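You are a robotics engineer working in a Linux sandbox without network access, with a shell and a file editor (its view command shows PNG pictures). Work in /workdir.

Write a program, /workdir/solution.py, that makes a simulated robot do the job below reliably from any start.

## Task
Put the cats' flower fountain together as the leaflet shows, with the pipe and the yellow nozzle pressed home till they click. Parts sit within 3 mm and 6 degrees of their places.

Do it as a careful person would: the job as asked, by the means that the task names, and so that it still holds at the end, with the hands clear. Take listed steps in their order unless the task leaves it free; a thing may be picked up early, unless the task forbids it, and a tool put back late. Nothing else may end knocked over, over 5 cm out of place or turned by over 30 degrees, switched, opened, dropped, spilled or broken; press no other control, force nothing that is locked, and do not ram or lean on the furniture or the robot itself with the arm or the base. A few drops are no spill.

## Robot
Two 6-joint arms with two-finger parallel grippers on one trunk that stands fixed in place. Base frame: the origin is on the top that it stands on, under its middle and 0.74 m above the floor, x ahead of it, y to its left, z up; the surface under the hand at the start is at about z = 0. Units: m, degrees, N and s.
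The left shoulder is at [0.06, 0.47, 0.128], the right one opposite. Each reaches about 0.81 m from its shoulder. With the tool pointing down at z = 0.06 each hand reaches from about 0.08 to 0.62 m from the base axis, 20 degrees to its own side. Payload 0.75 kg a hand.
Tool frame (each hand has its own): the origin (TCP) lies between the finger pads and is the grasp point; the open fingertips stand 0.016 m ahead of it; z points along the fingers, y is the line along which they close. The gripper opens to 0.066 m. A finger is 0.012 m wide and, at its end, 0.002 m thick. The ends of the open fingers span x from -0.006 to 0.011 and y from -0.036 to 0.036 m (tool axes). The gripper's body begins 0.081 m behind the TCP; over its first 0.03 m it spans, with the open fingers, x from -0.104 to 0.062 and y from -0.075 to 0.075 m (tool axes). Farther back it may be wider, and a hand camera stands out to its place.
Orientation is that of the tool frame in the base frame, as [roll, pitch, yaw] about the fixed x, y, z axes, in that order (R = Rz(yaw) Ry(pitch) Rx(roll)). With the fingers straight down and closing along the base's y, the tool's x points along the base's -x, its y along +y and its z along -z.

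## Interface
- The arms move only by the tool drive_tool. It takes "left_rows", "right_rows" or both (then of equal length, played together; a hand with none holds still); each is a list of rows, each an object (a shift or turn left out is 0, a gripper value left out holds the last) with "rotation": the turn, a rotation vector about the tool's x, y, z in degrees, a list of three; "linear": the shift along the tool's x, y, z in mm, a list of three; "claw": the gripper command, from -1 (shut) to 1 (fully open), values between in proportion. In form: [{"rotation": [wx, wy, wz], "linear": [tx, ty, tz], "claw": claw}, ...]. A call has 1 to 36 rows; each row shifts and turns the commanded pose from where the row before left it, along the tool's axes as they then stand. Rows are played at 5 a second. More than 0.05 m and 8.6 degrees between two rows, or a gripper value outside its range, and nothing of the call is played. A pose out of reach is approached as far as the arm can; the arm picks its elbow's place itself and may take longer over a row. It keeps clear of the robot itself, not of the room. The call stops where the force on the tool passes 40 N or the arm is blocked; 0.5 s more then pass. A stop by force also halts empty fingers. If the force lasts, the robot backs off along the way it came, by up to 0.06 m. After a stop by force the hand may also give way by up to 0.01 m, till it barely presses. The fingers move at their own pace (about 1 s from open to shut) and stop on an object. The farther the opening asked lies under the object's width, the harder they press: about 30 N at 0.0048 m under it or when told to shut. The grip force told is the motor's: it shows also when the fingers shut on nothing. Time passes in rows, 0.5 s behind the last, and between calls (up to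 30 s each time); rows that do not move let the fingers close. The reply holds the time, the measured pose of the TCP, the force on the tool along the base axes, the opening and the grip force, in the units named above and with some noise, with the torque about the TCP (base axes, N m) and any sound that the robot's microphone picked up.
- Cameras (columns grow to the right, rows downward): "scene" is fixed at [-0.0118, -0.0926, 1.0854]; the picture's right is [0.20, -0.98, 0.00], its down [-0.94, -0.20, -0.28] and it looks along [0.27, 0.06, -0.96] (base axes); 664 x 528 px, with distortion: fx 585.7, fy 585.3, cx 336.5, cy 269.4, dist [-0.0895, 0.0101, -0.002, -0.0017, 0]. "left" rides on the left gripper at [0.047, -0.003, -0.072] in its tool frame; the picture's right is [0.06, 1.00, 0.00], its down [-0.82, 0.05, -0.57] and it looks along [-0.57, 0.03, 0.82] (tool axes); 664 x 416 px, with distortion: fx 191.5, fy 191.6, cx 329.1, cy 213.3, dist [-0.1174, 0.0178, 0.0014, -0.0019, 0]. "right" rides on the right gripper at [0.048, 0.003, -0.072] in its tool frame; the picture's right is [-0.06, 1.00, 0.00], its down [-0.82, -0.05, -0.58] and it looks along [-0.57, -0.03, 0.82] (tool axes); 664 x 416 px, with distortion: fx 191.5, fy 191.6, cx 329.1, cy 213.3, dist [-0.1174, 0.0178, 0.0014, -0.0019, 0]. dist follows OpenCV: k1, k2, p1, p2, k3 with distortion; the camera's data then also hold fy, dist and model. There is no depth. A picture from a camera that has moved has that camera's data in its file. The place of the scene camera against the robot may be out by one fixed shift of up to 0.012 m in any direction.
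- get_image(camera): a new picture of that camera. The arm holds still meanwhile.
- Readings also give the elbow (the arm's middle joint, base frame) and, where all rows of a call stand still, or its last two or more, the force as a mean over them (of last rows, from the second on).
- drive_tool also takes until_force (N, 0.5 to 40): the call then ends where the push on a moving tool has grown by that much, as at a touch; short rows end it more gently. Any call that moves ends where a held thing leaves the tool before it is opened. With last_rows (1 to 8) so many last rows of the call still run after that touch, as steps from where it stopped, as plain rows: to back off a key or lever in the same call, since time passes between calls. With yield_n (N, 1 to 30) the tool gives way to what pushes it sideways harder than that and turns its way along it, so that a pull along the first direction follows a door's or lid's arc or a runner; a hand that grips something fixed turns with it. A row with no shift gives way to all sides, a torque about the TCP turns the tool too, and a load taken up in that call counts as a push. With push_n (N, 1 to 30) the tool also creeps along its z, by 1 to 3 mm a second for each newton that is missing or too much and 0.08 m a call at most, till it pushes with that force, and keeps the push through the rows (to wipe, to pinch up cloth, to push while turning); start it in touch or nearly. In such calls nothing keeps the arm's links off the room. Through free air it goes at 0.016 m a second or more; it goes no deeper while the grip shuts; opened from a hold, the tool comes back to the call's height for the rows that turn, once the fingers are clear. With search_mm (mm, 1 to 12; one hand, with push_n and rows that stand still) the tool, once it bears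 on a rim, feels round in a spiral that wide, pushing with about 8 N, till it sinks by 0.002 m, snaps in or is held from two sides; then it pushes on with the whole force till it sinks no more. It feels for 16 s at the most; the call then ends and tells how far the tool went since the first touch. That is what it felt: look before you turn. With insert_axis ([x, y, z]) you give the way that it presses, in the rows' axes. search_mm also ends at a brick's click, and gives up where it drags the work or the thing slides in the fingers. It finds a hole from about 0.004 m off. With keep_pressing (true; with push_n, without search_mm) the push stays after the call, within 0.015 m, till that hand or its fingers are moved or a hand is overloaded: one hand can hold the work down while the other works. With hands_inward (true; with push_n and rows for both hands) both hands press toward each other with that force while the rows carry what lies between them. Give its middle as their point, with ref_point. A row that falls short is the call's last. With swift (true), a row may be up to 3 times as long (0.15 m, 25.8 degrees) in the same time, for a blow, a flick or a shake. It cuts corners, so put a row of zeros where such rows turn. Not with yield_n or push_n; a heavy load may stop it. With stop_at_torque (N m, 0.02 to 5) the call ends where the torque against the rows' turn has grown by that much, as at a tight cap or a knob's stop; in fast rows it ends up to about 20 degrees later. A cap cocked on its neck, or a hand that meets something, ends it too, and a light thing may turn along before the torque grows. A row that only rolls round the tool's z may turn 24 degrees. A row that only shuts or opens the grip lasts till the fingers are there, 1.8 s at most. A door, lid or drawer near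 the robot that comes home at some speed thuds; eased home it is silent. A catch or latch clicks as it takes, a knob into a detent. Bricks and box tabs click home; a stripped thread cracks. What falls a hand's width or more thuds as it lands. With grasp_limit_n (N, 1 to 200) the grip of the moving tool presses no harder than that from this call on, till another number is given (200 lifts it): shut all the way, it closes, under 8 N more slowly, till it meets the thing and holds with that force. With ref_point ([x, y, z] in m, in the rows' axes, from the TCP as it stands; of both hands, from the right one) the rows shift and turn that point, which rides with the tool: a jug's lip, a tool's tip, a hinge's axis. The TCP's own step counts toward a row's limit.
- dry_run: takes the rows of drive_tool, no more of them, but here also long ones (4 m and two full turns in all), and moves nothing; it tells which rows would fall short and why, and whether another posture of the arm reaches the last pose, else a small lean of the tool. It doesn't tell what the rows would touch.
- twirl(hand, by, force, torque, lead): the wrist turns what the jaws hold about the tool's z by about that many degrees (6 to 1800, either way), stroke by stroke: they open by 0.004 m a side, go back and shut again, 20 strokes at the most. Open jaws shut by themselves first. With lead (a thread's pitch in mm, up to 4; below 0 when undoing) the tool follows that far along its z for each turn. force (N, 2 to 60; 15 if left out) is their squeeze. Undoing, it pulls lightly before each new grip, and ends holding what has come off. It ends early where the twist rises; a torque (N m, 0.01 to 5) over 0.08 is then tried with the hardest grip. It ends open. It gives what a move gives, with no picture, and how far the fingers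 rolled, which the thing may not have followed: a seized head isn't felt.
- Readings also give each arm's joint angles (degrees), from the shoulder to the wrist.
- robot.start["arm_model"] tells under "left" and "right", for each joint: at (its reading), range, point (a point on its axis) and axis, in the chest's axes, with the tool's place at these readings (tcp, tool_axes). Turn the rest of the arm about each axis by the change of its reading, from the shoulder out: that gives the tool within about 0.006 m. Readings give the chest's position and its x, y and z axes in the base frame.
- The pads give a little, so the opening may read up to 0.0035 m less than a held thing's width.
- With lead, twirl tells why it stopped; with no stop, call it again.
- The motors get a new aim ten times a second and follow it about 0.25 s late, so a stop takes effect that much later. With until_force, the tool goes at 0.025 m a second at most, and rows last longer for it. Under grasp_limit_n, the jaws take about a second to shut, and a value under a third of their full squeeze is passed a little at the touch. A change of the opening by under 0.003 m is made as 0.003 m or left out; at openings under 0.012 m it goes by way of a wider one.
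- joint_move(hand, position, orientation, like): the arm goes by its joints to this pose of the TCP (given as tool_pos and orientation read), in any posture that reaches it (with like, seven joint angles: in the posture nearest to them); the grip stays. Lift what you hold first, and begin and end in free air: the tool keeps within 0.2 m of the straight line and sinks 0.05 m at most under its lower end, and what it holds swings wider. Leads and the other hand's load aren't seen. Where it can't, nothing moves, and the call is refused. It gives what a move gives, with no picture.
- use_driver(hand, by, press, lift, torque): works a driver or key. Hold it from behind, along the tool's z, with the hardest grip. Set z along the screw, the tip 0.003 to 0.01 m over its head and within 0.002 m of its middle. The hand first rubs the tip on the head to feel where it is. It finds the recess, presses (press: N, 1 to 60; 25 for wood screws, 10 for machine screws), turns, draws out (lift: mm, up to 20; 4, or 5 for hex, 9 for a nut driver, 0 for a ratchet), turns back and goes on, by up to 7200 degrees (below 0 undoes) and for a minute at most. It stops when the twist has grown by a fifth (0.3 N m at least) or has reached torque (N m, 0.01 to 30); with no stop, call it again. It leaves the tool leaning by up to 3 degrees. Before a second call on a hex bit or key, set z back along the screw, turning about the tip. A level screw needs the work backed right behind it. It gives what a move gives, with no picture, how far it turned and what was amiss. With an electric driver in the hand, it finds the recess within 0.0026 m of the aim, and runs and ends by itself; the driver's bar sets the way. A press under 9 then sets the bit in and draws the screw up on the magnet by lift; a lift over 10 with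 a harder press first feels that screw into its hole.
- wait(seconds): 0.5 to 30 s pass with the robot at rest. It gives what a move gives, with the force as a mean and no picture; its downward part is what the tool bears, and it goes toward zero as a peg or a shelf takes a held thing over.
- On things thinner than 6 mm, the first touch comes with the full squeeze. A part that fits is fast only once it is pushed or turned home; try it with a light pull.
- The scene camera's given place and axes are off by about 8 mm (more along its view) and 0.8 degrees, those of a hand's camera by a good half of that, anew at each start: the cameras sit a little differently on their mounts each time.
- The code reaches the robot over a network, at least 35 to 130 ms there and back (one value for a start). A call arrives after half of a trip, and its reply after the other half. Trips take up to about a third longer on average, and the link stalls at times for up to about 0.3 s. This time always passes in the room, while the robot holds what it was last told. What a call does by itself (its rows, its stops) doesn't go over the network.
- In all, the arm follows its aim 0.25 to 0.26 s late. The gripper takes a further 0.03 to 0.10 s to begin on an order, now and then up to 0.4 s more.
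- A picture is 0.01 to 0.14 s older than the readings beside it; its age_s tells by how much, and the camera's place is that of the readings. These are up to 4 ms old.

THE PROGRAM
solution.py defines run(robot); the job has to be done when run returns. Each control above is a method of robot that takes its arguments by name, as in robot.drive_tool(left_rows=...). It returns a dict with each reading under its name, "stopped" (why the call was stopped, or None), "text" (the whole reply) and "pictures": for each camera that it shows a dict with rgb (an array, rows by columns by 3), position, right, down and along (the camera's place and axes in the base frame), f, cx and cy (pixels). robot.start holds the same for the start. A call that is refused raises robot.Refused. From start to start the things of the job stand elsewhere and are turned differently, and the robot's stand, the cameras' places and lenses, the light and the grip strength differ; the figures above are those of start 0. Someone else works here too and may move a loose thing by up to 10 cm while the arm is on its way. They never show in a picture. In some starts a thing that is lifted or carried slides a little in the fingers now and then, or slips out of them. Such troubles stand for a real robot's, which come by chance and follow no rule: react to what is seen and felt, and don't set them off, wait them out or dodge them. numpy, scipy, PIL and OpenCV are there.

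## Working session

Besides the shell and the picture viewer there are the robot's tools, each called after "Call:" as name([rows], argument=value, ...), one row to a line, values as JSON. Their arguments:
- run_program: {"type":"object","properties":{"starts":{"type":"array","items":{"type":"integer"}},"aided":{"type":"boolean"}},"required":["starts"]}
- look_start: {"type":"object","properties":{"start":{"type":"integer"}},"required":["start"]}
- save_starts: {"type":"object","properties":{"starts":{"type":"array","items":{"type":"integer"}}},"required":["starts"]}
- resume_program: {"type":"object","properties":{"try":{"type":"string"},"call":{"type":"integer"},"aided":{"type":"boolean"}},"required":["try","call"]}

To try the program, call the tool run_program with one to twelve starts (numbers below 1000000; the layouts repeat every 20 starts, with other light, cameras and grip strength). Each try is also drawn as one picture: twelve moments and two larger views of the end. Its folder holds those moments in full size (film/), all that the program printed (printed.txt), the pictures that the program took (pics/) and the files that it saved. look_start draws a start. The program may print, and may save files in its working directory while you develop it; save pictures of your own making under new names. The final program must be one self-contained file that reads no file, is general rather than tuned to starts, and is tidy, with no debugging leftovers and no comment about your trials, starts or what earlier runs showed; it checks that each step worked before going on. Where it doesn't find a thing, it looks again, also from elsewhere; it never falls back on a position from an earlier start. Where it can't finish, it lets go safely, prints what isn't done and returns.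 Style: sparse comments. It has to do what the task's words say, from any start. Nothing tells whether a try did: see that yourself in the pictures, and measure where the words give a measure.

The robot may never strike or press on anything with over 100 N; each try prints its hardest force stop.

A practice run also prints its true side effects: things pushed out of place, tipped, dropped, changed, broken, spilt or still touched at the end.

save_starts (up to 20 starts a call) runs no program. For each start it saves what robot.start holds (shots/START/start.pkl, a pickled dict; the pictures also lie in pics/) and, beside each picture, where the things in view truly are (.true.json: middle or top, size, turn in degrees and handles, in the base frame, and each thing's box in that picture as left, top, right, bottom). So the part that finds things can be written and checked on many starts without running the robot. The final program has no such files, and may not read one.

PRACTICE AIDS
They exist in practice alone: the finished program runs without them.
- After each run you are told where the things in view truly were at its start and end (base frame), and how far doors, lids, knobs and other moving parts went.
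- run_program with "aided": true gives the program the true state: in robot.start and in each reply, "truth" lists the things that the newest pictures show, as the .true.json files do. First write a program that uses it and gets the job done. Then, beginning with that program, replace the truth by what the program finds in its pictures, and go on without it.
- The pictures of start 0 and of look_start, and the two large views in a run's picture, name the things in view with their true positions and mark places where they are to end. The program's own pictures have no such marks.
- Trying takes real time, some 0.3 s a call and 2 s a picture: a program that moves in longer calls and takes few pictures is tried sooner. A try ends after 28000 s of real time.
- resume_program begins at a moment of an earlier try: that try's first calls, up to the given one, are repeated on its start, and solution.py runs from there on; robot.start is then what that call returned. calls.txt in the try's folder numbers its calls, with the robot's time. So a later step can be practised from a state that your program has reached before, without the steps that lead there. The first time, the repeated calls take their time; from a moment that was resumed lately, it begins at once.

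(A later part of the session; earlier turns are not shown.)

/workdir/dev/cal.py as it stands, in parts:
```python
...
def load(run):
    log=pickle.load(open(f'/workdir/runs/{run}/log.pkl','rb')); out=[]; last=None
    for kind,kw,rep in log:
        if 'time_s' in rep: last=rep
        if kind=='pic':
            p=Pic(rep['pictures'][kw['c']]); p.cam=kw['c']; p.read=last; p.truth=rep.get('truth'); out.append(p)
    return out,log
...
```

```bash
cd /workdir; cat src/p6_task.py
```

```text
# ---------------------------------------------------------------- the job

# A part's place in the basin, and how far above it the part meets what guides it.
SEATS = {
    'pump': ((8, 0, 6), 8),
    'sponge': ((47, 0, 6), 8),
    'pipe': ((0, 0, 36), 11),
    'holder': ((0, 0, 54), 80),
    'filter': ((56.5, 0, 3.9), 5),
    'cover': ((0, 0, 79), 53),
    'flower': ((0, 0, 107), 27),
    'nozzle': ((0, 0, 126), 9),
}
THREADED = ('holder', 'cover', 'flower', 'nozzle')
ASIDE = [(0, 0), (0, 0), (1.3, 0), (-1.3, 0), (0, 1.3), (0, -1.3)]
LOOKOUTS = [np.array([x, y, 10]) for x in (290, 400, 190) for y in (0, 150, -150, 300, -300, 450, -450)]


class Job:
    def __init__(self, robot):
        self.robot, self.belief = robot, Belief()
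        self.arms = [Arm(robot, self.belief, name, self.on_reply) for name in ('left', 'right')]
        names = 'basin pump sponge pipe holder filter filter cover flower nozzle tray tray cup'.split()
        self.parts = [Part(self.belief, name) for name in names]
        self.basin, self.pump, _, self.pipe, self.holder, _, _, self.cover = self.parts[:8]
        self.steps, self.trays, self.cup = self.parts[1:10], self.parts[10:12], self.parts[12]
        self.eyes = Eyes(robot, self.belief, self.arms, self.parts)
        self.planner = Planner(self.arms, self.parts)
        self.done, self.clicks, self.adrift = [], 0, False

    def on_reply(self, reply):
        heard = str(reply.get('heard'))
        self.clicks += heard.count('snap') - heard.count('pop')
        for arm in self.arms:
            arm.read(reply)

    def other(self, arm):
        return self.arms[arm is self.arms[0]]

    # Moving and looking

    def rise(self, arm):
        missing = self.planner.ceiling(arm.load) - arm.lowest(arm.tool.world)
        if missing > 4:
            self.check(arm, arm.slide(shift(z=missing) @ arm.tool.world, 18))

    def go(self, arm, goal):
        if apart(goal, arm.tool.world) > 12:
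            self.rise(arm)
            self.check(arm, arm.travel(goal))

    def check(self, arm, reply):
        if reply['stopped']:
            arm.drive([{}] * 5)
        self.check_grip(arm)
        if reply['stopped']:
            raise Trouble(f'the {arm.name} arm was {reply["stopped"]}')

    def rest(self, *arms):
        for arm in arms:
            self.go(arm, shift(280, 440 * arm.side, 240) @ DOWN)

    def view(self, target, slant, *wanted, side=0):
        """Looks at a place with the nearest free hand that can."""
        for arm in sorted(self.arms, key=lambda arm: -arm.side * target[1]):
            if not arm.load:
                self.rest(self.other(arm))
                tool = self.planner.lookout(arm, target, self.other(arm).balls(), slant, side)
                if tool is not None:
                    self.go(arm, tool)
                    return self.eyes.look(arm.camera, *wanted)
        return self.eyes.look(self.eyes.scene)

    def search(self, parts):
        """Looks for parts from above, then from ever more places, till a hand's camera has seen each."""
        hints = [tray.middle for tray in self.trays if tray.known] + LOOKOUTS
        views = [(target, slant) for slant in (12, 32) for target in hints]
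        self.rest(*self.arms)
        picture = self.eyes.look(self.eyes.scene)
        for _ in range(len(views)):
            for part in parts:
                if not part.known:
                    self.eyes.find(picture, part)
            parts = [part for part in parts if not (picture.camera.arm and picture.sure(part))]
            if not parts:
                return
            found = [part for part in parts if part.known]
            target, slant = (found[0].middle, 12) if found else views.pop(0)
            picture = self.view(target, slant, *found)
            if found and found[0] not in picture.seen:
                found[0].known = False
        raise Trouble('not found: ' + ', '.join(part.name for part in parts))

    def orient(self, part):
        """Settles which way round a part stands whose outline is the same both ways."""
        votes = 0
        for slant in (None, 8, 20, 0, 30):
            picture = self.eyes.look(self.eyes.scene) if slant is None else self.view(part.middle, slant, part)
            votes += self.eyes.turned(picture, part)
            if slant is not None and abs(votes) > 25:
                break
        if votes > 0:
            part.move(turn(Z, 180))

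    def survey(self):
        for arm in self.arms:
            self.eyes.calibrate(arm)
        self.search([self.cover, self.holder, self.basin])
        self.rest(*self.arms)
        picture = self.eyes.look(self.eyes.scene)
        for tray, part in zip(self.trays, (self.cover, self.holder)):
            self.eyes.find_tray(picture, tray, part)
        self.orient(self.basin)
        self.search(sorted((part for part in self.steps if not part.known), key=lambda part: -part.shape.size))
        self.cup.parent, self.cup.known = self.pipe, True
        self.cup.attach(None)
        self.orient(self.pump)

    def recover(self, part):
        """Finds a part that has fallen or was moved, however it lies."""
        lost = np.append(part.middle[:2], 30)
        self.rest(*self.arms)
        for target in [None, lost] + sorted(LOOKOUTS, key=lambda target: norm(target - lost)):
            picture = self.eyes.look(self.eyes.scene) if target is None else self.view(target, 10)
            guesses = self.eyes.guess(picture, part, lost)
            if guesses and guesses[0][0] > 0.5 and self.confirm(part, guesses):
                return
        raise Trouble(f'the {part.name} is nowhere to be seen')

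    def confirm(self, part, guesses):
        """Looks at the best guess from three sides, and adopts the pose that suits all views."""
        middle, views = part.shape.middle, []
        target = carry(guesses[0][1], middle)
        for slant, side in ((5, 0), (28, -40), (28, 40)):
            picture = self.view(target, slant, side=side)
            guesses = guesses if views else guesses + self.eyes.guess(picture, part, target)
            views.append((picture, picture.camera.world, self.eyes.viewer(picture, part)))
        verdicts = [self.eyes.judge(part, views, T) for _, T in guesses if norm((carry(T, middle) - target)[:2]) < 100]
        upright = 0.04 if part.dropped else 0.12
        merit, T = max(verdicts, key=lambda verdict: verdict[0] + upright * (tilt_of(verdict[1]) < 10))
        part.known = merit > 0.5
        if part.known:
            part.reset(None, T, spread(2.5, 2.5, 3, 3))
            missed = self.eyes.look(picture.camera, part).missed
            part.flatten()
            # It may have knocked its neighbours away.
            for other, fit in missed.items():
                if other in self.steps and other is not part and other.state == 'loose' and fit.quality < 0.2:
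                    self.lose(other)
        return part.known

    def find_fountain(self):
        """Finds the basin again, with all that is in it."""
        top = self.cover if self.cover in self.done else self.basin
        self.rest(*self.arms)
        for slant in (12, 25, 5, 35):
            self.basin.loosen(spread(40, 0, 0, 12))
            self.eyes.look(self.eyes.scene, top)
            if self.view(self.basin.middle, slant, top).sure(top):
                self.adrift = False
                return
        raise Trouble('the basin is nowhere to be seen')

    # Taking

    def fetch(self, part):
        """Takes a part and lifts it."""
        try:
            arm, grasp, *_ = self.planner.plan(part, self.seat(part))
        except Trouble:
            self.lose(part)
            raise
        self.rest(self.other(arm))
        self.go(arm, self.planner.above(part, part.world, grasp.T))
        arm.grip(grasp.opening)
        try:
            self.approach(arm, part, grasp)
            arm.grip(0, grasp.squeeze)
            if not 0.55 * grasp.width < arm.width < grasp.width + 5:
                arm.grip(grasp.opening)
                raise Trouble(f'the grip on the {part.name} failed')
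        except Trouble:
            if part.known:
                part.shunned.append((arm, grasp.T))
            self.rise(arm)
            self.lose(part)
            raise
        self.hold(arm, part, grasp)
        arm.slide(shift(z=25) @ arm.tool.world, 5)
        self.inspect(arm, [arm.camera])
        self.rise(arm)

    def approach(self, arm, part, grasp):
        """Brings the open fingers down round a part, looking on the way."""
        seen, lift = False, (arm.tool.world - part.world @ grasp.T)[2, 3]
        for k, height in enumerate((min(45, lift), 12, 0)):
            picture = self.eyes.look(arm.camera, part)
            seen |= part in picture.seen
            if part in picture.missed or k and not seen:
                part.known = False
                raise Trouble(f'the {part.name} is not where it was')
            reply = arm.slide(shift(z=height) @ part.world @ grasp.T, 12 if height else 5)
            if reply['stopped'] or arm.force[2] > 15:
                raise Trouble(f'the hand is blocked over the {part.name}')
        self.eyes.look(arm.camera, part)
        arm.settle(part.world @ grasp.T, 1.2, grasp.pad)
        if grasp.depth < 8:
            arm.slide(shift(z=-2) @ part.world @ grasp.T, 1, touching=True)
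        self.eyes.look(arm.camera, part)

    def hold(self, arm, part, grasp):
        """Closing has centred the part between the fingers and set it square to them."""
        arm.load, arm.held_width = part, arm.width
        part.state, part.grasp, part.origin = 'held', grasp, part.world
        if part.name == 'sponge' and not grasp.yaw % 180:
            part.shape = SHAPES['squeezed sponge']
        part.attach(arm.tool)
        part.loosen(spread(0.7, 0.5, 1.5, 1.5))
        closing, pad = grasp.T[:3, 1], carry(grasp.T, grasp.pad)
        ways = [np.append(closing, np.cross(pad, closing)) / 0.2, np.append((0, 0, 0), np.cross(Z, closing)) / (0.5 * DEG)]
        if len(GRIPS[part.name][1]) < len(ROUND):
            ways.append(np.append((0, 0, 0), Z) / (0.7 * DEG))
        self.belief.constrain(part, arm.tool, inv(grasp.T), np.transpose(ways) @ ways)

    def lose(self, part):
        part.attach(None)
        part.state, part.known, part.shape = 'loose', False, SHAPES[part.name]

    def check_grip(self, arm):
        if arm.load and arm.width < 0.6 * arm.held_width:
            part, arm.load = arm.load, None
            part.dropped = True
            self.lose(part)
            raise Trouble(f'the {part.name} has slipped out of the fingers')

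    def inspect(self, arm, cameras, *wanted):
        """Looks how the load lies in the fingers."""
        self.check_grip(arm)
        arm.load.loosen(spread(0.2, 0.2, 0.3, 0.25))
        pictures = []
        for camera in cameras:
            clear = any(picture.sure(arm.load, 0.68) for picture in pictures)
            pictures.append(self.eyes.look(camera, *wanted, *([] if clear else [arm.load])))
        return pictures

    # Putting

    def seat(self, part):
        place = SEATS[part.name][0]
        if part.name == 'filter':
            return self.holder.world @ turn(Z, 180 * (self.steps.index(part) % 2)) @ shift(*place)
        return self.basin.world @ shift(*place)

    def depth(self, part):
        return part.world[2, 3] - self.seat(part)[2, 3]

    def goal(self, part, height):
        """The tool's pose that holds the part this far above its seat."""
        T = shift(z=height) @ level(self.seat(part)) @ turn(Z, part.turned)
        if part.name in THREADED:
            axis = carry(self.pipe.world, Z * (T[2, 3] - self.pipe.world[2, 3]).clip(0, 98))
            guided = np.interp(SEATS[part.name][1] - height, (12, 30), (1, 0.3))
            T[:2, 3] += guided * (axis - T[:3, 3])[:2]
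        elif part is self.pipe:
            T[:2, 3] = carry(self.pump.world, np.array([-8, 0, 41]))[:2]
        return shift(*part.aside) @ T @ inv(part.T)

    def post(self, arm, part, high):
        """Sets the other hand where its camera sees the part go in."""
        helper, low = self.other(arm), self.goal(part, 0)
        poses, hull = [high, low] + arm.route(arm.tool.world, high), part.shape.hull
        balls = [arm.balls(T, arm.angles(T)[0]) for T in poses] + [(carry(T @ part.T, hull), np.full(len(hull), 5)) for T in poses]
        target = (self.goal(part, SEATS[part.name][1]) @ part.T)[:3, 3]
        tool = self.planner.lookout(helper, target, [np.concatenate(some) for some in zip(*balls)], 55)
        if tool is None:
            self.rest(helper)
            return []
        self.go(helper, tool)
        self.eyes.look(helper.camera, self.basin)
        return [helper.camera]

    def watch(self, arm, cameras, strict=False):
        family = [self.basin] + self.done
        pictures = self.inspect(arm, cameras, *family)
        if strict and not any(picture.sure(part) for picture in pictures for part in family):
            pictures.append(self.eyes.look(self.eyes.scene, *family))
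        seen = [part for picture in pictures for part in family if part in picture.seen]
        missed = [part for picture in pictures for part in family if part in picture.missed]
        if not seen and (strict or missed) or strict and len(missed) > len(seen):
            self.adrift = True
            raise Trouble('the basin is not where it was')
        return pictures

    def put(self, part, arm):
        mouth, cameras = SEATS[part.name][1], [arm.camera]
        part.aside = (0, 0)
        high = self.planner.above(part, self.goal(part, 0) @ part.T, inv(part.T))
        if part.name in THREADED or part is self.pipe:
            self.rise(arm)
            cameras += self.post(arm, part, high)
        else:
            self.rest(self.other(arm))
        self.go(arm, high)
        pictures = self.watch(arm, cameras, True)
        if part in pictures[0].missed and not any(part in picture.seen for picture in pictures):
            self.set_down(part, arm, part.origin)
            part.dropped = True
            self.lose(part)
            raise Trouble(f'the {part.name} lay askew in the fingers')
        for height in (mouth + 16, mouth + 6):
            arm.slide(self.goal(part, height), 8)
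            self.watch(arm, cameras)
        for attempt, part.aside in enumerate(ASIDE):
            self.align(part, arm, mouth + 3.5)
            if self.insert(part, arm, cameras, attempt):
                return self.release(arm, self.basin)
            arm.slide(shift(z=max(2, mouth + 6 - self.depth(part))) @ arm.tool.world, 3, touching=True)
            arm.load.loosen(spread(0.5, 0.7, 1.5, 1))
            self.watch(arm, cameras)
        part.shunned.append((arm, inv(part.T)))
        raise Trouble(f'the {part.name} does not go in')

    def align(self, part, arm, height):
        """Brings the part over its place in like strokes, in which the joints' friction repeats."""
        goal = self.goal(part, height)
        for k in range(5):
            arm.stroke(goal, 1 / (k + 1.5))
            miss = (arm.tool.world @ part.T - goal @ part.T)[:3, 3]
            if norm(miss * (1, 1, 0.15)) < 0.6 + 0.15 * k:
                return

    def lower(self, part, arm, end):
        """Lowers a part step by step; False if it bears on something first."""
        height = self.depth(part)
        while height > end:
            height = max(end, height - (6 if 9 < height < SEATS[part.name][1] - 5 else 3))
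            arm.slide(self.goal(part, height), 1.5, touching=True)
            self.check_grip(arm)
            if self.depth(part) - height > (3 if arm.force[2] > 7 else 6.5):
                return False
        return True

    def nudge(self, part, arm, cameras):
        """Slides a plate that bears on the basin's rim away from its high side."""
        for step in (1.5, 2.5):
            if 2.5 < self.depth(part) < 8.5:
                way = 60 * part.world[:2, 2] + (self.seat(part) - part.world)[:2, 3]
                arm.slide(shift(*step * way / norm(way)) @ self.goal(part, -5), 1.5, touching=True)
                self.inspect(arm, cameras)

    def insert(self, part, arm, cameras, attempt):
        if part.name in ('holder', 'cover'):
            if not self.lower(part, arm, 37 if part is self.holder else 13):
                return False
            self.watch(arm, cameras)
        self.lower(part, arm, -5)
        if self.depth(part) > 3.5 and attempt % 3 == 1 and part.name in ('pump', 'pipe', 'filter'):
            arm.feel()
        firm = part.name in CLICKING and part.grasp.sound
        if firm and not self.clicked(part) and self.depth(part) < CLICKING[part.name]:
            arm.press(self.goal(part, 0), lambda: self.clicked(part))
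            part.loosen(spread(0.5, 1.5, 1.5, 1))
        self.inspect(arm, cameras)
        if part is self.cover:
            self.nudge(part, arm, cameras)
        if firm and not (part is self.pipe and attempt):
            return self.clicked(part)
        return self.clicked(part) or self.depth(part) < CLICKING.get(part.name, 2.8)

    def clicked(self, part):
        return part.name in CLICKING and self.clicks > (part is not self.pipe)

    def release(self, arm, parent):
        part, opening = arm.load, arm.load.grasp.opening
        arm.relax()
        arm.load = None
        part.attach(parent)
        part.loosen(spread(0.7, 1, 1, 1.5))
        part.state, part.shape = 'put', SHAPES[part.name]
        for _ in range(3):
            arm.grip(opening)
            if arm.width > opening - 4:
                break
            arm.grip(part.grasp.width + 1)
            arm.slide(shift(z=4) @ arm.tool.world, 2)
        arm.slide(shift(z=30) @ arm.tool.world, 6)
        part.loosen(spread(0.5, 0.7, 0.7, 1))
        pictures = [self.eyes.look(arm.camera, part)]
        self.rise(arm)
        pictures.append(self.eyes.look(arm.camera, part))
        if part is self.pump and tilt_of(part.world) < 10 and self.eyes.turned(pictures[-1], part) > 10:
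            part.move(turn(Z, 180))
        return pictures

    def set_down(self, part, arm, place):
        self.rest(self.other(arm))
        self.go(arm, self.planner.above(part, place, inv(part.T)))
        self.inspect(arm, [arm.camera])
        arm.slide(shift(z=8) @ place @ inv(part.T), 12)
        arm.slide(shift(z=-2) @ place @ inv(part.T), 2, touching=True)
        self.check_grip(arm)
        self.release(arm, None)
        part.flatten()
        part.state = 'loose'

    # Checking

    def astray(self, part):
        T, period = inv(self.seat(part)) @ part.world, part.shape.period
        return (norm(T[:2, 3]) > 3.5 or not -4.5 < T[2, 3] < 2.2 or tilt_of(T) > (2.2 if part.shape.size > 60 else 4.5)
                or bool(period) and abs(wrap(yaw_of(T), period)) > 4.5)

    def shown_seated(self, part, pictures):
        """Whether the pictures show the part in its place; in doubt, more are taken."""
        for slant in (25, 45):
            if any(picture.sure(part) for picture in pictures) and not self.astray(part):
                break
            pictures = pictures + [self.view(part.middle, slant, part, self.basin)]
        if not any(part in picture.seen for picture in pictures):
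            self.lose(part)
        return part.known and not self.astray(part)

    def seated(self, part, pictures):
        """Whether the part is home, by its click if it has one; if so, that is added to the belief."""
        if not (self.clicked(part) if part.name in CLICKING else self.shown_seated(part, pictures)):
            return False
        T = shift(*(inv(self.basin.world) @ self.seat(part))[:3, 3]) @ turn(Z, yaw_of(part.T))
        sigma = spread(1.3, 0.4, 1 if part.name in CLICKING else 0.4, 1e3)
        if not part.known or self.astray(part):
            part.reset(self.basin, T, spread(1.3, 1, 1.5, 1))
        self.belief.constrain(part, self.basin, T, np.diag(sigma ** -2))
        part.state, part.known = 'seated', True
        return True

    def advance(self, part):
        """Takes the part one step nearer to its place; True once it sits there."""
        for arm in self.arms:
            self.check_grip(arm)
        if self.clicked(part):
            for arm in self.arms:
                if arm.load:
                    self.release(arm, self.basin)
            return self.seated(part, [])
        if self.adrift:
            self.find_fountain()
        if not part.known:
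            self.recover(part)
            for other in self.steps:
                with contextlib.suppress(Trouble):
                    if not other.known:
                        self.recover(other)
        if part.state != 'held':
            self.fetch(part)
        seat = self.seat(part)
        arm, _, place, home = self.planner.plan(part, seat)
        if not home:
            self.set_down(part, arm, place)
            return False
        part.turned = yaw_of(place) - yaw_of(seat)
        if self.seated(part, self.put(part, arm)):
            return True
        part.shunned.append((arm, part.grasp.T))
        return False

    def install(self, part):
        for _ in range(18):
            try:
                if self.advance(part):
                    return self.done.append(part)
            except Trouble as trouble:
                print(f'Trouble with the {part.name}: {trouble}.')
        raise Trouble(f'the {part.name} would not go into its place')

    def work(self):
        self.survey()
        for part in self.steps:
            self.install(part)

    def withdraw(self):
        """Puts back what a hand still holds, and takes both hands away."""
        for arm in self.arms * 2:
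            with contextlib.suppress(Trouble, self.robot.Refused):
                if arm.load:
                    self.set_down(arm.load, arm, arm.load.origin)
        for arm in self.arms * 2:
            with contextlib.suppress(Trouble, self.robot.Refused):
                self.rest(arm)


def run(robot):
    job = Job(robot)
    try:
        job.work()
    except Exception as trouble:
        print(f'Stopped: {trouble}. Not in place:', ', '.join(part.name for part in job.steps if part not in job.done))
    else:
        print('The fountain is put together.')
    job.withdraw()
```

```bash
cd /workdir; export OMP_NUM_THREADS=1; python3 dev/end.py '030_*'; python3 - <<'E'
import pickle,glob,numpy as np
for run in sorted(glob.glob('/workdir/runs/030_*')):
    L=pickle.load(open(run+'/log.pkl','rb'))
    out=[]
    for n,(k,kw,r) in enumerate(L,1):
        if k=='get_image':
            for t in r.get('truth',[]):
                if t['name']=='yellow nozzle': out.append((n,round(t['centre'][2]*1e3),t['tilt']))
        if 'snap' in str(r.get('heard')): out.append(('SNAP',n))
    print(run[-12:],len(L),out[-7:])
E
ls runs/030_start189; tail -30 runs/030_start189/printed.txt
```

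```text
030_start172 snaps 2  nozzle(-1 -1 0 y0 t3)
030_start184 snaps 2 
030_start185 snaps 2  nozzle(0 -0 0 y0 t4)
030_start186 snaps 2  filter+(-1 3 0 y0 t0)
030_start187 snaps 2 
030_start188 snaps 2  nozzle(0 0 0 y0 t3)
030_start189 snaps 2  nozzle(-1 -1 0 y0 t5)
030_start190 snaps 2  nozzle(0 0 0 y0 t3)
030_start191 snaps 2 
030_start192 snaps 2  nozzle(-0 0 0 y0 t4)
030_start193 snaps 2 
030_start194 snaps 2 
030_start172 477 [(455, 146, 2), (456, 146, 2), ('SNAP', 467), (469, 138, 3), (470, 138, 3), (474, 135, 3), (475, 135, 3)]
030_start184 480 [(454, 152, 2), (455, 152, 2), ('SNAP', 469), (471, 136, 2), (472, 136, 2), (476, 135, 2), (478, 135, 2)]
030_start185 444 [(422, 148, 3), (423, 148, 3), ('SNAP', 434), (436, 135, 4), (437, 135, 4), (441, 135, 4), (442, 135, 4)]
030_start186 466 [(441, 150, 1), (442, 150, 1), ('SNAP', 456), (458, 135, 3), (459, 135, 3), (463, 135, 2), (464, 135, 2)]
030_start187 459 [(436, 149, 1), (437, 149, 1), ('SNAP', 449), (451, 136, 1), (452, 136, 1), (456, 135, 1), (457, 135, 1)]
030_start188 504 [(480, 149, 2), (481, 149, 2), ('SNAP', 493), (495, 135, 3), (496, 135, 3), (500, 135, 3), (502, 135, 3)]
030_start189 513 [(491, 153, 3), (492, 153, 3), ('SNAP', 503), (505, 136, 5), (506, 136, 5), (510, 135, 5), (511, 135, 5)]
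030_start190 418 [(393, 149, 2), (394, 149, 2), ('SNAP', 408), (410, 135, 3), (411, 135, 3), (415, 135, 3), (416, 135, 3)]
030_start191 517 [(494, 150, 1), (495, 150, 1), ('SNAP', 506), (508, 135, 0), (509, 135, 0), (513, 135, 0), (515, 135, 0)]
030_start192 437 [(411, 149, 2), (412, 149, 2), ('SNAP', 427), (429, 137, 5), (430, 138, 5), (434, 135, 4), (435, 135, 4)]
030_start193 472 [(448, 149, 0), (449, 149, 0), ('SNAP', 461), (463, 135, 1), (464, 135, 1), (468, 135, 1), (470, 135, 1)]
030_start194 483 [(459, 147, 1), (460, 147, 1), ('SNAP', 472), (474, 135, 1), (475, 135, 1), (479, 135, 1), (481, 135, 1)]
calls.txt
ck_108_put.pkl
ck_119_insert.pkl
ck_133_advance.pkl
ck_147_put.pkl
ck_162_insert.pkl
ck_185_advance.pkl
ck_203_put.pkl
ck_216_insert.pkl
ck_246_advance.pkl
ck_261_put.pkl
ck_268_insert.pkl
ck_283_advance.pkl
ck_298_put.pkl
ck_29_advance.pkl
ck_308_insert.pkl
ck_315_insert.pkl
ck_326_insert.pkl
ck_336_insert.pkl
ck_346_insert.pkl
ck_355_insert.pkl
ck_365_advance.pkl
ck_380_put.pkl
ck_393_insert.pkl
ck_417_advance.pkl
ck_432_put.pkl
ck_448_insert.pkl
ck_466_advance.pkl
ck_481_put.pkl
ck_494_insert.pkl
ck_53_advance.pkl
ck_69_put.pkl
ck_78_insert.pkl
ck_91_advance.pkl
film
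film.png
log.pkl
o0005.jpg
o0007.jpg
o0010.jpg
o0012.jpg
o0014.jpg
o0015.jpg
o0017.jpg
o0019.jpg
o0021.jpg
o0023.jpg
o0026.jpg
o0027.jpg
o0029.jpg
o0032.jpg
o0034.jpg
o0036.jpg
o0038.jpg
o0039.jpg
o0042.jpg
o0045.jpg
o0051.jpg
o0053.jpg
o0057.jpg
o0059.jpg
o0061.jpg
o0063.jpg
o0065.jpg
o0068.jpg
o0071.jpg
o0073.jpg
o0075.jpg
o0085.jpg
o0089.jpg
o0091.jpg
o0095.jpg
o0097.jpg
o0099.jpg
o0101.jpg
o0104.jpg
o0107.jpg
o0110.jpg
o0112.jpg
o0114.jpg
o0127.jpg
o0131.jpg
o0133.jpg
o0136.jpg
o0138.jpg
o0140.jpg
o0142.jpg
o0143.jpg
o0146.jpg
o0149.jpg
o0151.jpg
o0152.jpg
o0154.jpg
o0155.jpg
o0157.jpg
o0158.jpg
o0178.jpg
o0179.jpg
o0183.jpg
o0185.jpg
o0190.jpg
o0192.jpg
o0194.jpg
o0196.jpg
o0199.jpg
o0202.jpg
o0205.jpg
o0207.jpg
o0208.jpg
o0210.jpg
o0211.jpg
o0213.jpg
o0214.jpg
o0227.jpg
o0228.jpg
o0239.jpg
o0240.jpg
o0244.jpg
o0246.jpg
o0250.jpg
o0252.jpg
o0254.jpg
o0256.jpg
o0257.jpg
o0260.jpg
o0263.jpg
o0265.jpg
o0267.jpg
o0273.jpg
o0277.jpg
o0279.jpg
o0281.jpg
o0283.jpg
o0286.jpg
o0288.jpg
o0290.jpg
o0292.jpg
o0294.jpg
o0297.jpg
o0300.jpg
o0302.jpg
o0304.jpg
o0311.jpg
o0313.jpg
o0319.jpg
o0321.jpg
o0329.jpg
o0331.jpg
o0339.jpg
o0341.jpg
o0350.jpg
o0352.jpg
o0359.jpg
o0363.jpg
o0365.jpg
o0369.jpg
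o0371.jpg
o0373.jpg
o0375.jpg
o0376.jpg
o0379.jpg
o0382.jpg
o0384.jpg
o0385.jpg
o0387.jpg
o0388.jpg
o0390.jpg
o0391.jpg
o0404.jpg
o0405.jpg
o0410.jpg
o0411.jpg
o0415.jpg
o0417.jpg
o0421.jpg
o0423.jpg
o0425.jpg
o0427.jpg
o0428.jpg
o0431.jpg
o0434.jpg
o0436.jpg
o0437.jpg
o0439.jpg
o0440.jpg
o0442.jpg
o0443.jpg
o0459.jpg
o0460.jpg
o0464.jpg
o0466.jpg
o0470.jpg
o0472.jpg
o0474.jpg
o0476.jpg
o0477.jpg
o0480.jpg
o0483.jpg
o0485.jpg
o0486.jpg
o0488.jpg
o0489.jpg
o0491.jpg
o0492.jpg
o0505.jpg
o0506.jpg
o0510.jpg
o0511.jpg
pics
printed.txt
s0005.pkl
s0007.pkl
s0010.pkl
s0012.pkl
s0014.pkl
s0015.pkl
s0017.pkl
s0019.pkl
s0021.pkl
s0023.pkl
s0026.pkl
s0027.pkl
s0029.pkl
s0032.pkl
s0034.pkl
s0036.pkl
s0038.pkl
s0039.pkl
s0042.pkl
s0045.pkl
s0051.pkl
s0053.pkl
s0057.pkl
s0059.pkl
s0061.pkl
s0063.pkl
s0065.pkl
s0068.pkl
s0071.pkl
s0073.pkl
s0075.pkl
s0085.pkl
s0089.pkl
s0091.pkl
s0095.pkl
s0097.pkl
s0099.pkl
s0101.pkl
s0104.pkl
s0107.pkl
s0110.pkl
s0112.pkl
s0114.pkl
s0127.pkl
s0131.pkl
s0133.pkl
s0136.pkl
s0138.pkl
s0140.pkl
s0142.pkl
s0143.pkl
s0146.pkl
s0149.pkl
s0151.pkl
s0152.pkl
s0154.pkl
s0155.pkl
s0157.pkl
s0158.pkl
s0178.pkl
s0179.pkl
s0183.pkl
s0185.pkl
s0190.pkl
s0192.pkl
s0194.pkl
s0196.pkl
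s0199.pkl
s0202.pkl
s0205.pkl
s0207.pkl
s0208.pkl
s0210.pkl
s0211.pkl
s0213.pkl
s0214.pkl
s0227.pkl
s0228.pkl
s0239.pkl
s0240.pkl
s0244.pkl
s0246.pkl
s0250.pkl
s0252.pkl
s0254.pkl
s0256.pkl
s0257.pkl
s0260.pkl
s0263.pkl
s0265.pkl
s0267.pkl
s0273.pkl
s0277.pkl
s0279.pkl
s0281.pkl
s0283.pkl
s0286.pkl
s0288.pkl
s0290.pkl
s0292.pkl
s0294.pkl
s0297.pkl
s0300.pkl
s0302.pkl
s0304.pkl
s0311.pkl
s0313.pkl
s0319.pkl
s0321.pkl
s0329.pkl
s0331.pkl
s0339.pkl
s0341.pkl
s0350.pkl
s0352.pkl
s0359.pkl
s0363.pkl
s0365.pkl
s0369.pkl
s0371.pkl
s0373.pkl
s0375.pkl
s0376.pkl
s0379.pkl
s0382.pkl
s0384.pkl
s0385.pkl
s0387.pkl
s0388.pkl
s0390.pkl
s0391.pkl
s0404.pkl
s0405.pkl
s0410.pkl
s0411.pkl
s0415.pkl
s0417.pkl
s0421.pkl
s0423.pkl
s0425.pkl
s0427.pkl
s0428.pkl
s0431.pkl
s0434.pkl
s0436.pkl
s0437.pkl
s0439.pkl
s0440.pkl
s0442.pkl
s0443.pkl
s0459.pkl
s0460.pkl
s0464.pkl
s0466.pkl
s0470.pkl
s0472.pkl
s0474.pkl
s0476.pkl
s0477.pkl
s0480.pkl
s0483.pkl
s0485.pkl
s0486.pkl
s0488.pkl
s0489.pkl
s0491.pkl
s0492.pkl
s0505.pkl
s0506.pkl
s0510.pkl
s0511.pkl
solution.py
trace.txt
The fountain is put together.
calls 513 t 846.8 cpu 102
```

```bash
cd /workdir; cat src/p3_arm.py; cat dev/tr.sh; bash dev/tr.sh 030_start189 466 513 noz
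```

```text
# ---------------------------------------------------------------- arms

class Joints(Frame):
    """The joints of an arm. Its errors are six offsets and the sag of the middle four."""

    def __init__(self, belief, start, name):
        model, chest = start['arm_model'][name], np.array(start['chest position']) * 1000
        used = [0, 1, 3, 4, 5, 6]
        self.zero, self.limits = np.array(model['at'])[used] * DEG, np.array(model['range'])[used] * DEG
        self.points, self.axes = np.array(model['point'])[used] * 1000 + chest, np.array(model['axis'])[used]
        self.axes /= norm(self.axes, axis=1)[:, None]
        self.tool = pose(Rotation.from_matrix(np.transpose(model['tool_axes'])).as_matrix(),
                         np.array(model['tcp']) * 1000 + chest)
        self.shoulder, self.wrist = self.points[1], carry(inv(self.tool), self.points[4])
        self.upper, self.fore = self.points[2] - self.shoulder, self.points[4] - self.points[2]
        self.error = np.array([0, 0, 0, 0, 0, 0, -0.4, -1, 0, 0]) * DEG
        self.q = self.zero
        base = Frame(belief, None, ONE, spread(4, 4, 0.35, 0.35))
        super().__init__(belief, base, self.tool, np.array([1, 1, 2, 2.5, 2.5, 2.5, 0.6, 0.8, 0.5, 0.5]) * DEG)

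    def forward(self, q):
        """The tool's pose, and the twist of each joint."""
        T, twists = ONE, np.zeros((6, 6))
        for k, (point, axis) in enumerate(zip(self.points, self.axes)):
            twists[3:, k] = T[:3, :3] @ axis
            twists[:3, k] = skew(carry(T, point)) @ twists[3:, k]
            R = spin(axis * (q[k] - self.zero[k]))
            T = T @ pose(R, point - R @ point)
        return T @ self.tool, twists

    def inverse(self, T):
        """The joint angles with the elbow up and the wrist bent down, and how near to a limit they are."""
        axes, q = self.axes, np.zeros(6)
        target = carry(T, self.wrist) - self.shoulder
        a, b = norm(self.upper), norm(self.fore)
        bend = np.arccos(np.clip((target @ target - a * a - b * b) / (2 * a * b), -1, 0.9999))
        q[2] = bend - angle_about(axes[2], self.upper, self.fore)
        q[0] = angle_about(axes[0], skew(axes[1]) @ Z, target)
        R = spin(axes[0] * q[0])
        q[1] = angle_about(axes[1], self.upper + spin(axes[2] * q[2]) @ self.fore, R.T @ target)
        R = (R @ spin(axes[1] * (q[1] + q[2]))).T @ T[:3, :3] @ self.tool[:3, :3].T
        fore, last = self.fore / b, axes[5] * np.sign(axes[5] @ self.tool[:3, 2])
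        q[4] = np.arccos(np.clip(fore @ R @ last, -1, 1)) - angle_about(axes[4], fore, last)
        q[3] = angle_about(axes[3], spin(axes[4] * q[4]) @ last, R @ last)
        R = (spin(axes[3] * q[3]) @ spin(axes[4] * q[4])).T @ R
        q[5] = angle_about(axes[5], self.tool[:3, 0], R @ self.tool[:3, 0])
        q = wrap(q + self.zero, 2 * np.pi)
        room = np.minimum(q - self.limits[:, 0], self.limits[:, 1] - q).min()
        return q, min(room, bend - 12 * DEG, q[4] - 12 * DEG, 100 * DEG - abs(q[3])) / DEG

    def bent(self, q):
        T, twists = self.forward(q)
        lever = (twists[:3] + skew(T[:3, 3]).T @ twists[3:])[2] / 400
        spring = np.hstack([np.eye(6), np.diag(lever)[:, 1:5]])
        T, twists = self.forward(q + spring @ self.error)
        return T, twists @ spring

    def set(self, q):
        self.q = q
        self.T, self.twists = self.bent(q)

    def correct(self, change):
        self.error = self.error + change
        self.set(self.q)

    def locate(self):
        W, J = self.parent.locate()
        J[:, self.slot] += adjoint(W) @ self.twists
        return W @ self.T, J


def between(A, B, t):
    change = as_twist(inv(A) @ B)
    return pose(A[:3, :3] @ spin(change[3:] * t), A[:3, 3] + t * (B[:3, 3] - A[:3, 3]))


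def row(A, B):
    change = as_twist(inv(A) @ B)
    return {'linear': change[:3].tolist(), 'rotation': (change[3:] / DEG).tolist()}


class Arm:
    PLAY = np.array([0.3, 0.55, 0.5, 0.1, 0.1, 0.3]) * DEG
    STIFFNESS = np.array([250, 250, 300, 75, 75, 30]) * 1000.0
    DRIFT = spread(0.35, 0.35, 0.1, 0.1)

    def __init__(self, robot, belief, name, on_reply):
        self.robot, self.name, self.on_reply = robot, name, on_reply
        self.joints = Joints(belief, robot.start, name)
        self.tool = Frame(belief, self.joints, ONE, self.DRIFT)
        self.side = np.sign(self.joints.shoulder[1])
        self.read(robot.start)
        self.aim, self.bias = self.joints.q, np.zeros(6)
        self.mount = inv(self.reading) @ Picture(robot.start['pictures'][name]).pose
        self.camera = Frame(belief, self.tool, self.mount, spread(3.5, 3.5, 0.4, 0.4))
        self.camera.name, self.camera.arm = name, self
        self.load = None

    def read(self, reply):
        get = lambda key: np.array(reply[f'{self.name}_{key}'])
        self.width, self.force = float(get('width')) * 1000, get('force')
        self.now_at(pose(Rotation.from_euler('xyz', get('orientation'), degrees=True).as_matrix(),
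                         get('tool_pos') * 1000))

    def now_at(self, reading):
        """Takes a reading; what the arm's model leaves unexplained changes as it moves."""
        before, self.reading = self.joints.T, reading
        self.joints.set(self.joints.inverse(reading)[0])
        keep = np.exp(-apart(before, self.joints.T) / 150)
        P, slot = self.tool.belief.P, self.tool.slot
        P[slot] *= keep
        P[:, slot] *= keep
        self.tool.T = as_pose(keep * as_twist(self.tool.T))
        self.tool.loosen(self.DRIFT * np.sqrt(1 - keep ** 2))

    def doubt(self):
        self.joints.loosen(np.full(10, 0.25 * DEG))
        self.camera.loosen(spread(0.5, 0.5, 0.1, 0.1))
        self.tool.loosen(spread(1, 1, 0.3, 0.3))

    def angles(self, goal):
        """The joint readings at which the tool truly has this pose, and their room to the limits."""
        goal = inv(self.joints.parent.world) @ goal @ inv(self.tool.T)
        reading = goal @ inv(self.joints.T) @ self.reading
        for _ in range(3):
            q, room = self.joints.inverse(reading)
            reading = goal @ inv(self.joints.bent(q)[0]) @ self.joints.forward(q)[0]
        return self.joints.inverse(reading)

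    def links(self, tool, q):
        joints = self.joints
        change = (q - joints.zero)[:, None] * joints.axes
        elbow = joints.shoulder + spin(change[0]) @ spin(change[1]) @ joints.upper
        corners = [joints.shoulder, elbow, carry(tool, joints.wrist), carry(tool, -125 * Z)]
        return np.linspace(corners[:-1], corners[1:], 8).reshape(-1, 3)

    def balls(self, tool=None, q=None):
        """Centres and radii of balls that cover the hand and the arm."""
        tool, q = (self.tool.world, self.joints.q) if tool is None else (tool, q)
        hand, links = hand_points(self.width), self.links(tool, q)
        radii = np.interp(hand[:, 2], (-80, 16), (13, 2.5))
        return np.vstack([carry(tool, hand), links]), np.concatenate([radii, np.full(len(links), 45)])

    def lowest(self, tool):
        hand = carry(tool, hand_points(self.width))[:, 2].min()
        return min(hand, self.load.shape.lowest(tool @ self.load.T)) if self.load else hand

    def drive(self, rows, **options):
        for first in range(0, len(rows), 36):
            reply = self.robot.drive_tool(**{self.name + '_rows': rows[first:first + 36]}, **options)
            self.on_reply(reply)
            if 'out of reach' in reply['text']:
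                reply = dict(reply, stopped='out of reach')
            if reply['stopped']:
                self.aim = self.joints.q
                break
        return reply

    def steer(self, aims):
        """Gives the motors these joint angles as their aims, one after the other."""
        rows, before = [], self.joints.forward(self.aim)[0]
        for self.aim in aims:
            after = self.joints.forward(self.aim)[0]
            change = as_twist(inv(before) @ after)
            count = int(max(norm(change[:3]) / 45, norm(change[3:]) / (8.3 * DEG))) + 1
            poses = [between(before, after, k / count) for k in range(count + 1)]
            rows += [row(a, b) for a, b in zip(poses, poses[1:])]
            before = after
        return self.drive(rows + [{}, {}])

    def follow(self, path, touching=False, gain=None):
        """Moves through joint angles, leading each joint by its friction's play."""
        start = here = self.joints.q
        slack, aims = np.zeros(6), []
        for q in path:
            moving = abs(q - here) > 0.04 * DEG
            slack = np.where(moving, np.sign(q - here) * self.PLAY, slack)
            here = np.where(moving, q, here)
            aims.append(here + slack + self.bias)
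        reply = self.steer(aims)
        if not reply['stopped'] and not touching:
            # Near its own body the robot holds the hand back without a word.
            if apart(self.joints.forward(here)[0], self.reading) > 28 and self.force[2] < 12:
                self.aim = self.joints.q + self.bias
                return dict(reply, stopped='held back')
            gain = gain or np.interp(abs(here - start).max() / DEG, (1, 15), (0.4, 1))
            self.bias = np.clip(self.bias + gain * (here - self.joints.q), -2 * DEG, 2 * DEG)
        return reply

    def slide(self, goal, pace=8, **options):
        """Moves the tool along a straight line, by about `pace` a row."""
        start = self.tool.world
        count = int(apart(start, goal) / pace) + 1
        return self.follow([self.angles(between(start, goal, (k + 1) / count))[0] for k in range(count)], **options)

    def stroke(self, goal, gain):
        """Draws back from a pose and comes down to it, each joint always from the same side."""
        back = self.angles(shift(z=7) @ goal)[0] + np.array([0.7, 0, 0, 0, 0, 0.8]) * DEG
        near, last = (self.angles(shift(z=height) @ goal)[0] for height in (3, 0))
        self.follow([back, back, (back + near) / 2, near, (near + last) / 2, last], gain=gain)

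    def press(self, start, enough, most=32):
        """Presses down ever harder, and keeps the tool under its pose `start` against its urge to swerve."""
        lead, first = self.bias.copy(), self.tool.world[2, 3]
        for force in range(9, 50, 3):
            T, twists = self.joints.forward(self.joints.q)
            sag = (twists[:3] + skew(T[:3, 3]).T @ twists[3:])[2] / self.STIFFNESS
            q = self.angles(shift(z=self.tool.world[2, 3] - start[2, 3]) @ start)[0]
            lead += (q - self.joints.q) * (0.2, 0, 0, 0.6, 0.6, 0.3)
            reply = self.steer([q + lead - force * sag] * 2)
            if enough() or reply['stopped'] or self.force[2] > most or first - self.tool.world[2, 3] > 12:
                break
        self.relax()

    def relax(self):
        """Stops pressing."""
        self.steer(np.linspace(self.aim, self.joints.q + self.bias, 3)[1:])

    def feel(self):
        """Feels round for a hole under the load."""
        self.drive([{}] * 5, push_n=4, search_mm=4, insert_axis=(-self.tool.world[2, :3]).tolist())
        self.aim = self.joints.q

    def settle(self, goal, within=1.0, point=np.zeros(3), tries=3):
        for _ in range(tries):
            miss = carry(self.tool.world, point) - carry(goal, point)
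            if norm(miss * (1, 1, 0.6)) < within and norm(as_twist(inv(goal) @ self.tool.world)[3:]) < within * DEG:
                break
            self.slide(goal)

    def route(self, start, goal):
        """Poses on the way: the wrist goes straight while the tool turns, and nothing dips."""
        joints = self.joints
        q0, q1 = joints.inverse(start)[0], joints.inverse(goal)[0]
        turns = (q1 - q0)[[0, 5]] @ np.sign(joints.axes[[0, 5], 2]) / DEG
        yaw = turns + wrap(yaw_of(goal @ inv(start)) - turns)
        wrists = carry(start, joints.wrist), carry(goal, joints.wrist)
        length = max(norm(wrists[1] - wrists[0]) / 32, norm(goal[:3, 3] - start[:3, 3]) / 32, abs(yaw) / 5.5,
                     norm(as_twist(inv(start) @ goal)[3:]) / (5.5 * DEG))
        poses = []
        for t in np.linspace(0, 1, int(length) + 4)[1:]:
            t = t - 0.4 * np.sin(2 * np.pi * t) / (2 * np.pi)
            T = turn(Z, t * yaw) @ between(start, turn(Z, -yaw) @ goal, t)
            T = pose(T[:3, :3], wrists[0] + t * (wrists[1] - wrists[0]) - T[:3, :3] @ joints.wrist)
            dip = (1 - t) * self.lowest(start) + t * self.lowest(goal) - self.lowest(T)
            poses.append(shift(z=max(0, dip)) @ T)
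        return poses

    def travel(self, goal):
        return self.follow([self.angles(T)[0] for T in self.route(self.tool.world, goal)])

    def grip(self, width, squeeze=200):
        self.drive([{'claw': float(np.clip(width / 33 - 1, -1, 1))}, {}, {}], grasp_limit_n=squeeze)
#!/bin/bash
# tr.sh run from to keep-regex : trace lines by call number, only the fits of the named parts
python3 - "$@" <<'P'
import sys,re,glob
run=glob.glob('/workdir/runs/'+sys.argv[1])[0]; a,b=int(sys.argv[2]),int(sys.argv[3]); keep=sys.argv[4].split(',') if len(sys.argv)>4 else None; n=0
for l in open(run+'/trace.txt'):
    m=re.match(r'#(\d+)',l)
    if m: n=int(m.group(1))
    if not a<=n<=b or re.match(r'(left|right|chest)',l): continue
    if keep: l=re.sub(r' (bas|pum|spo|pip|hol|fil|cov|flo|noz)[:!][\d./]+(\([^)]*\))?',lambda m:m.group(0) if m.group(1) in keep else '',l)
    l=re.sub(r"'insert_axis': \[[^]]*\]",'',l).replace("; the commanded pose is now the measured one",'').replace("{'grasp_limit_n': 200}",'grip'); l=re.sub(r"'stopped in row[^}]*","",l); l=re.sub(r' +',' ',l).replace('[ ','[')
    print(l.rstrip()[:300])
P
#466 LEFT
== seated flower [pic,pic] call 466
== seated -> True
== advance -> True
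== advance nozzle call 466
== fetch nozzle call 466
== plan nozzle [288.9 -41.7 126.0]/38 call 466
#467 t780.0 r 20 [283.4 -441.7 240.2] F [0.0 -0.1 3.0] w41.2
#468 t782.8 l 11 [371.2 158.5 178.2] F [7.6 -6.5 1.3] w63.8
#469 t784.3 l 3 grip [370.9 158.6 178.2] F [4.8 -4.7 0.1] w35.8
#470 LEFT noz:0.89/46/1.1(-2.0 5.1 -0.5 y0.0 t0/0)
#471 t787.4 l 12 [373.1 155.6 70.7] F [1.3 -1.0 4.5] w35.8
#472 LEFT noz:0.96/46/1.5(-2.0 5.1 -0.5 y0.0 t0/0)
#473 t789.1 l 5 [374.1 155.6 41.2] F [1.8 0.1 2.9] w35.8
#474 LEFT noz:0.87/46/2.1(-2.0 5.1 -0.5 y0.0 t0/0)
#475 t791.0 l 6 [373.2 156.2 26.1] F [1.0 -1.2 3.1] w35.8
#476 LEFT noz:0.74/43/0.7(-2.0 5.0 -0.4 y0.0 t0/0)
#477 LEFT noz:0.77/43/0.8(-2.0 5.0 -0.4 y0.0 t0/0)
#478 t793.1 l 3 grip [372.5 156.4 25.6] F [0.2 1.5 3.1] w20.8
#479 t795.3 l 8 [373.1 156.1 50.2] F [0.5 0.2 -4.8] w20.8
#480 LEFT noz:0.96/22/1.5(-2.0 4.8 0.8 y0.0 t2/0)
#481 t797.9 l 9 [371.7 157.7 173.7] F [0.2 -0.6 -4.9] w20.8
== plan nozzle [288.9 -41.8 126.0]/38 call 481
== put nozzle left call 481
#482 t803.6 r 19 [212.1 -191.6 250.9] F [1.6 1.0 4.8] w41.2
#483 RIGHT
#484 t807.0 l 12 [292.5 -46.2 171.6] F [-5.8 13.0 -4.7] w20.8
#485 LEFT noz:0.93/22/0.7(-2.6 4.1 1.3 y0.0 t1/2)
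#486 RIGHT
#487 t808.9 l 3 [293.1 -43.2 164.7] F [6.1 -14.9 2.4] w20.8
#488 LEFT noz:0.91/22/0.8(-3.3 4.8 1.6 y0.0 t0/3)
#489 RIGHT
#490 t810.7 l 3 [291.1 -45.5 164.8] F [-1.7 6.6 0.0] w20.8
#491 LEFT noz:0.82/22/0.7(-3.5 4.4 1.6 y0.0 t1/3)
#492 RIGHT
== align nozzle left 12.5 call 492
#493 t813.5 l 8 [293.4 -43.3 154.0] F [2.9 -6.2 6.2] w20.6
 miss [0.9 1.6 -4.1]
#494 t815.7 l 8 [292.1 -44.9 157.1] F [-0.7 -1.9 3.6] w20.6
 miss [-0.4 -0.0 -1.0]
== insert nozzle left [left,right] 0 call 494
#495 t817.2 l 5 [292.0 -44.8 155.9] F [4.1 -10.0 2.6] w20.6
#496 t819.0 l 6 [292.2 -45.1 153.5] F [5.0 -13.1 4.1] w20.6
#497 t821.0 l 7 [292.5 -45.1 152.5] F [-2.2 3.0 5.2] w20.6
#498 t823.2 l 8 [292.9 -46.4 151.9] F [3.1 -8.4 12.0] w20.6
#499 t824.5 l 4 [291.1 -42.8 151.8] F [-2.7 6.0 2.9] w20.6
#500 t825.9 l 4 [291.2 -43.2 151.6] F [-4.5 6.5 7.4] w20.6
#501 t827.3 l 4 [292.3 -44.7 151.3] F [2.5 -5.9 13.7] w20.6
#502 t828.6 l 4 [292.3 -45.1 150.5] F [-2.2 5.5 12.4] w20.6
#503 t830.0 l 4 [292.3 -44.6 146.9] F [-4.3 5.9 13.8] w20.6 HEARD snap
#504 t831.3 l 4 [292.4 -44.5 147.1] F [-5.4 10.4 -3.9] w20.6
#505 LEFT noz:0.91/22/0.5(-2.8 4.5 0.8 y0.0 t0/5)
#506 RIGHT
== insert -> True
== release left basin call 506
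#507 t833.1 l 4 [292.5 -44.8 147.1] F [4.3 -9.9 2.1] w20.6
#508 t835.2 l 3 grip [292.6 -45.0 147.1] F [1.1 -3.3 0.8] w35.6
#509 t837.4 l 8 [293.8 -45.1 177.7] F [-6.5 14.0 -4.8] w35.6
#510 LEFT noz:0.96/46/0.8(-2.5 4.6 1.3 y0.0 t1/5)
#511 LEFT noz:0.96/46/0.5(-2.4 4.5 1.1 y0.0 t1/5)
== seated nozzle [pic,pic] call 511
== seated -> True
== advance -> True
#512 t842.4 l 20 [275.2 432.4 243.4] F [-0.4 -1.7 -4.5] w35.6
#513 t846.8 r 19 [286.1 -443.7 240.8] F [-5.7 0.4 -6.2] w41.2
```

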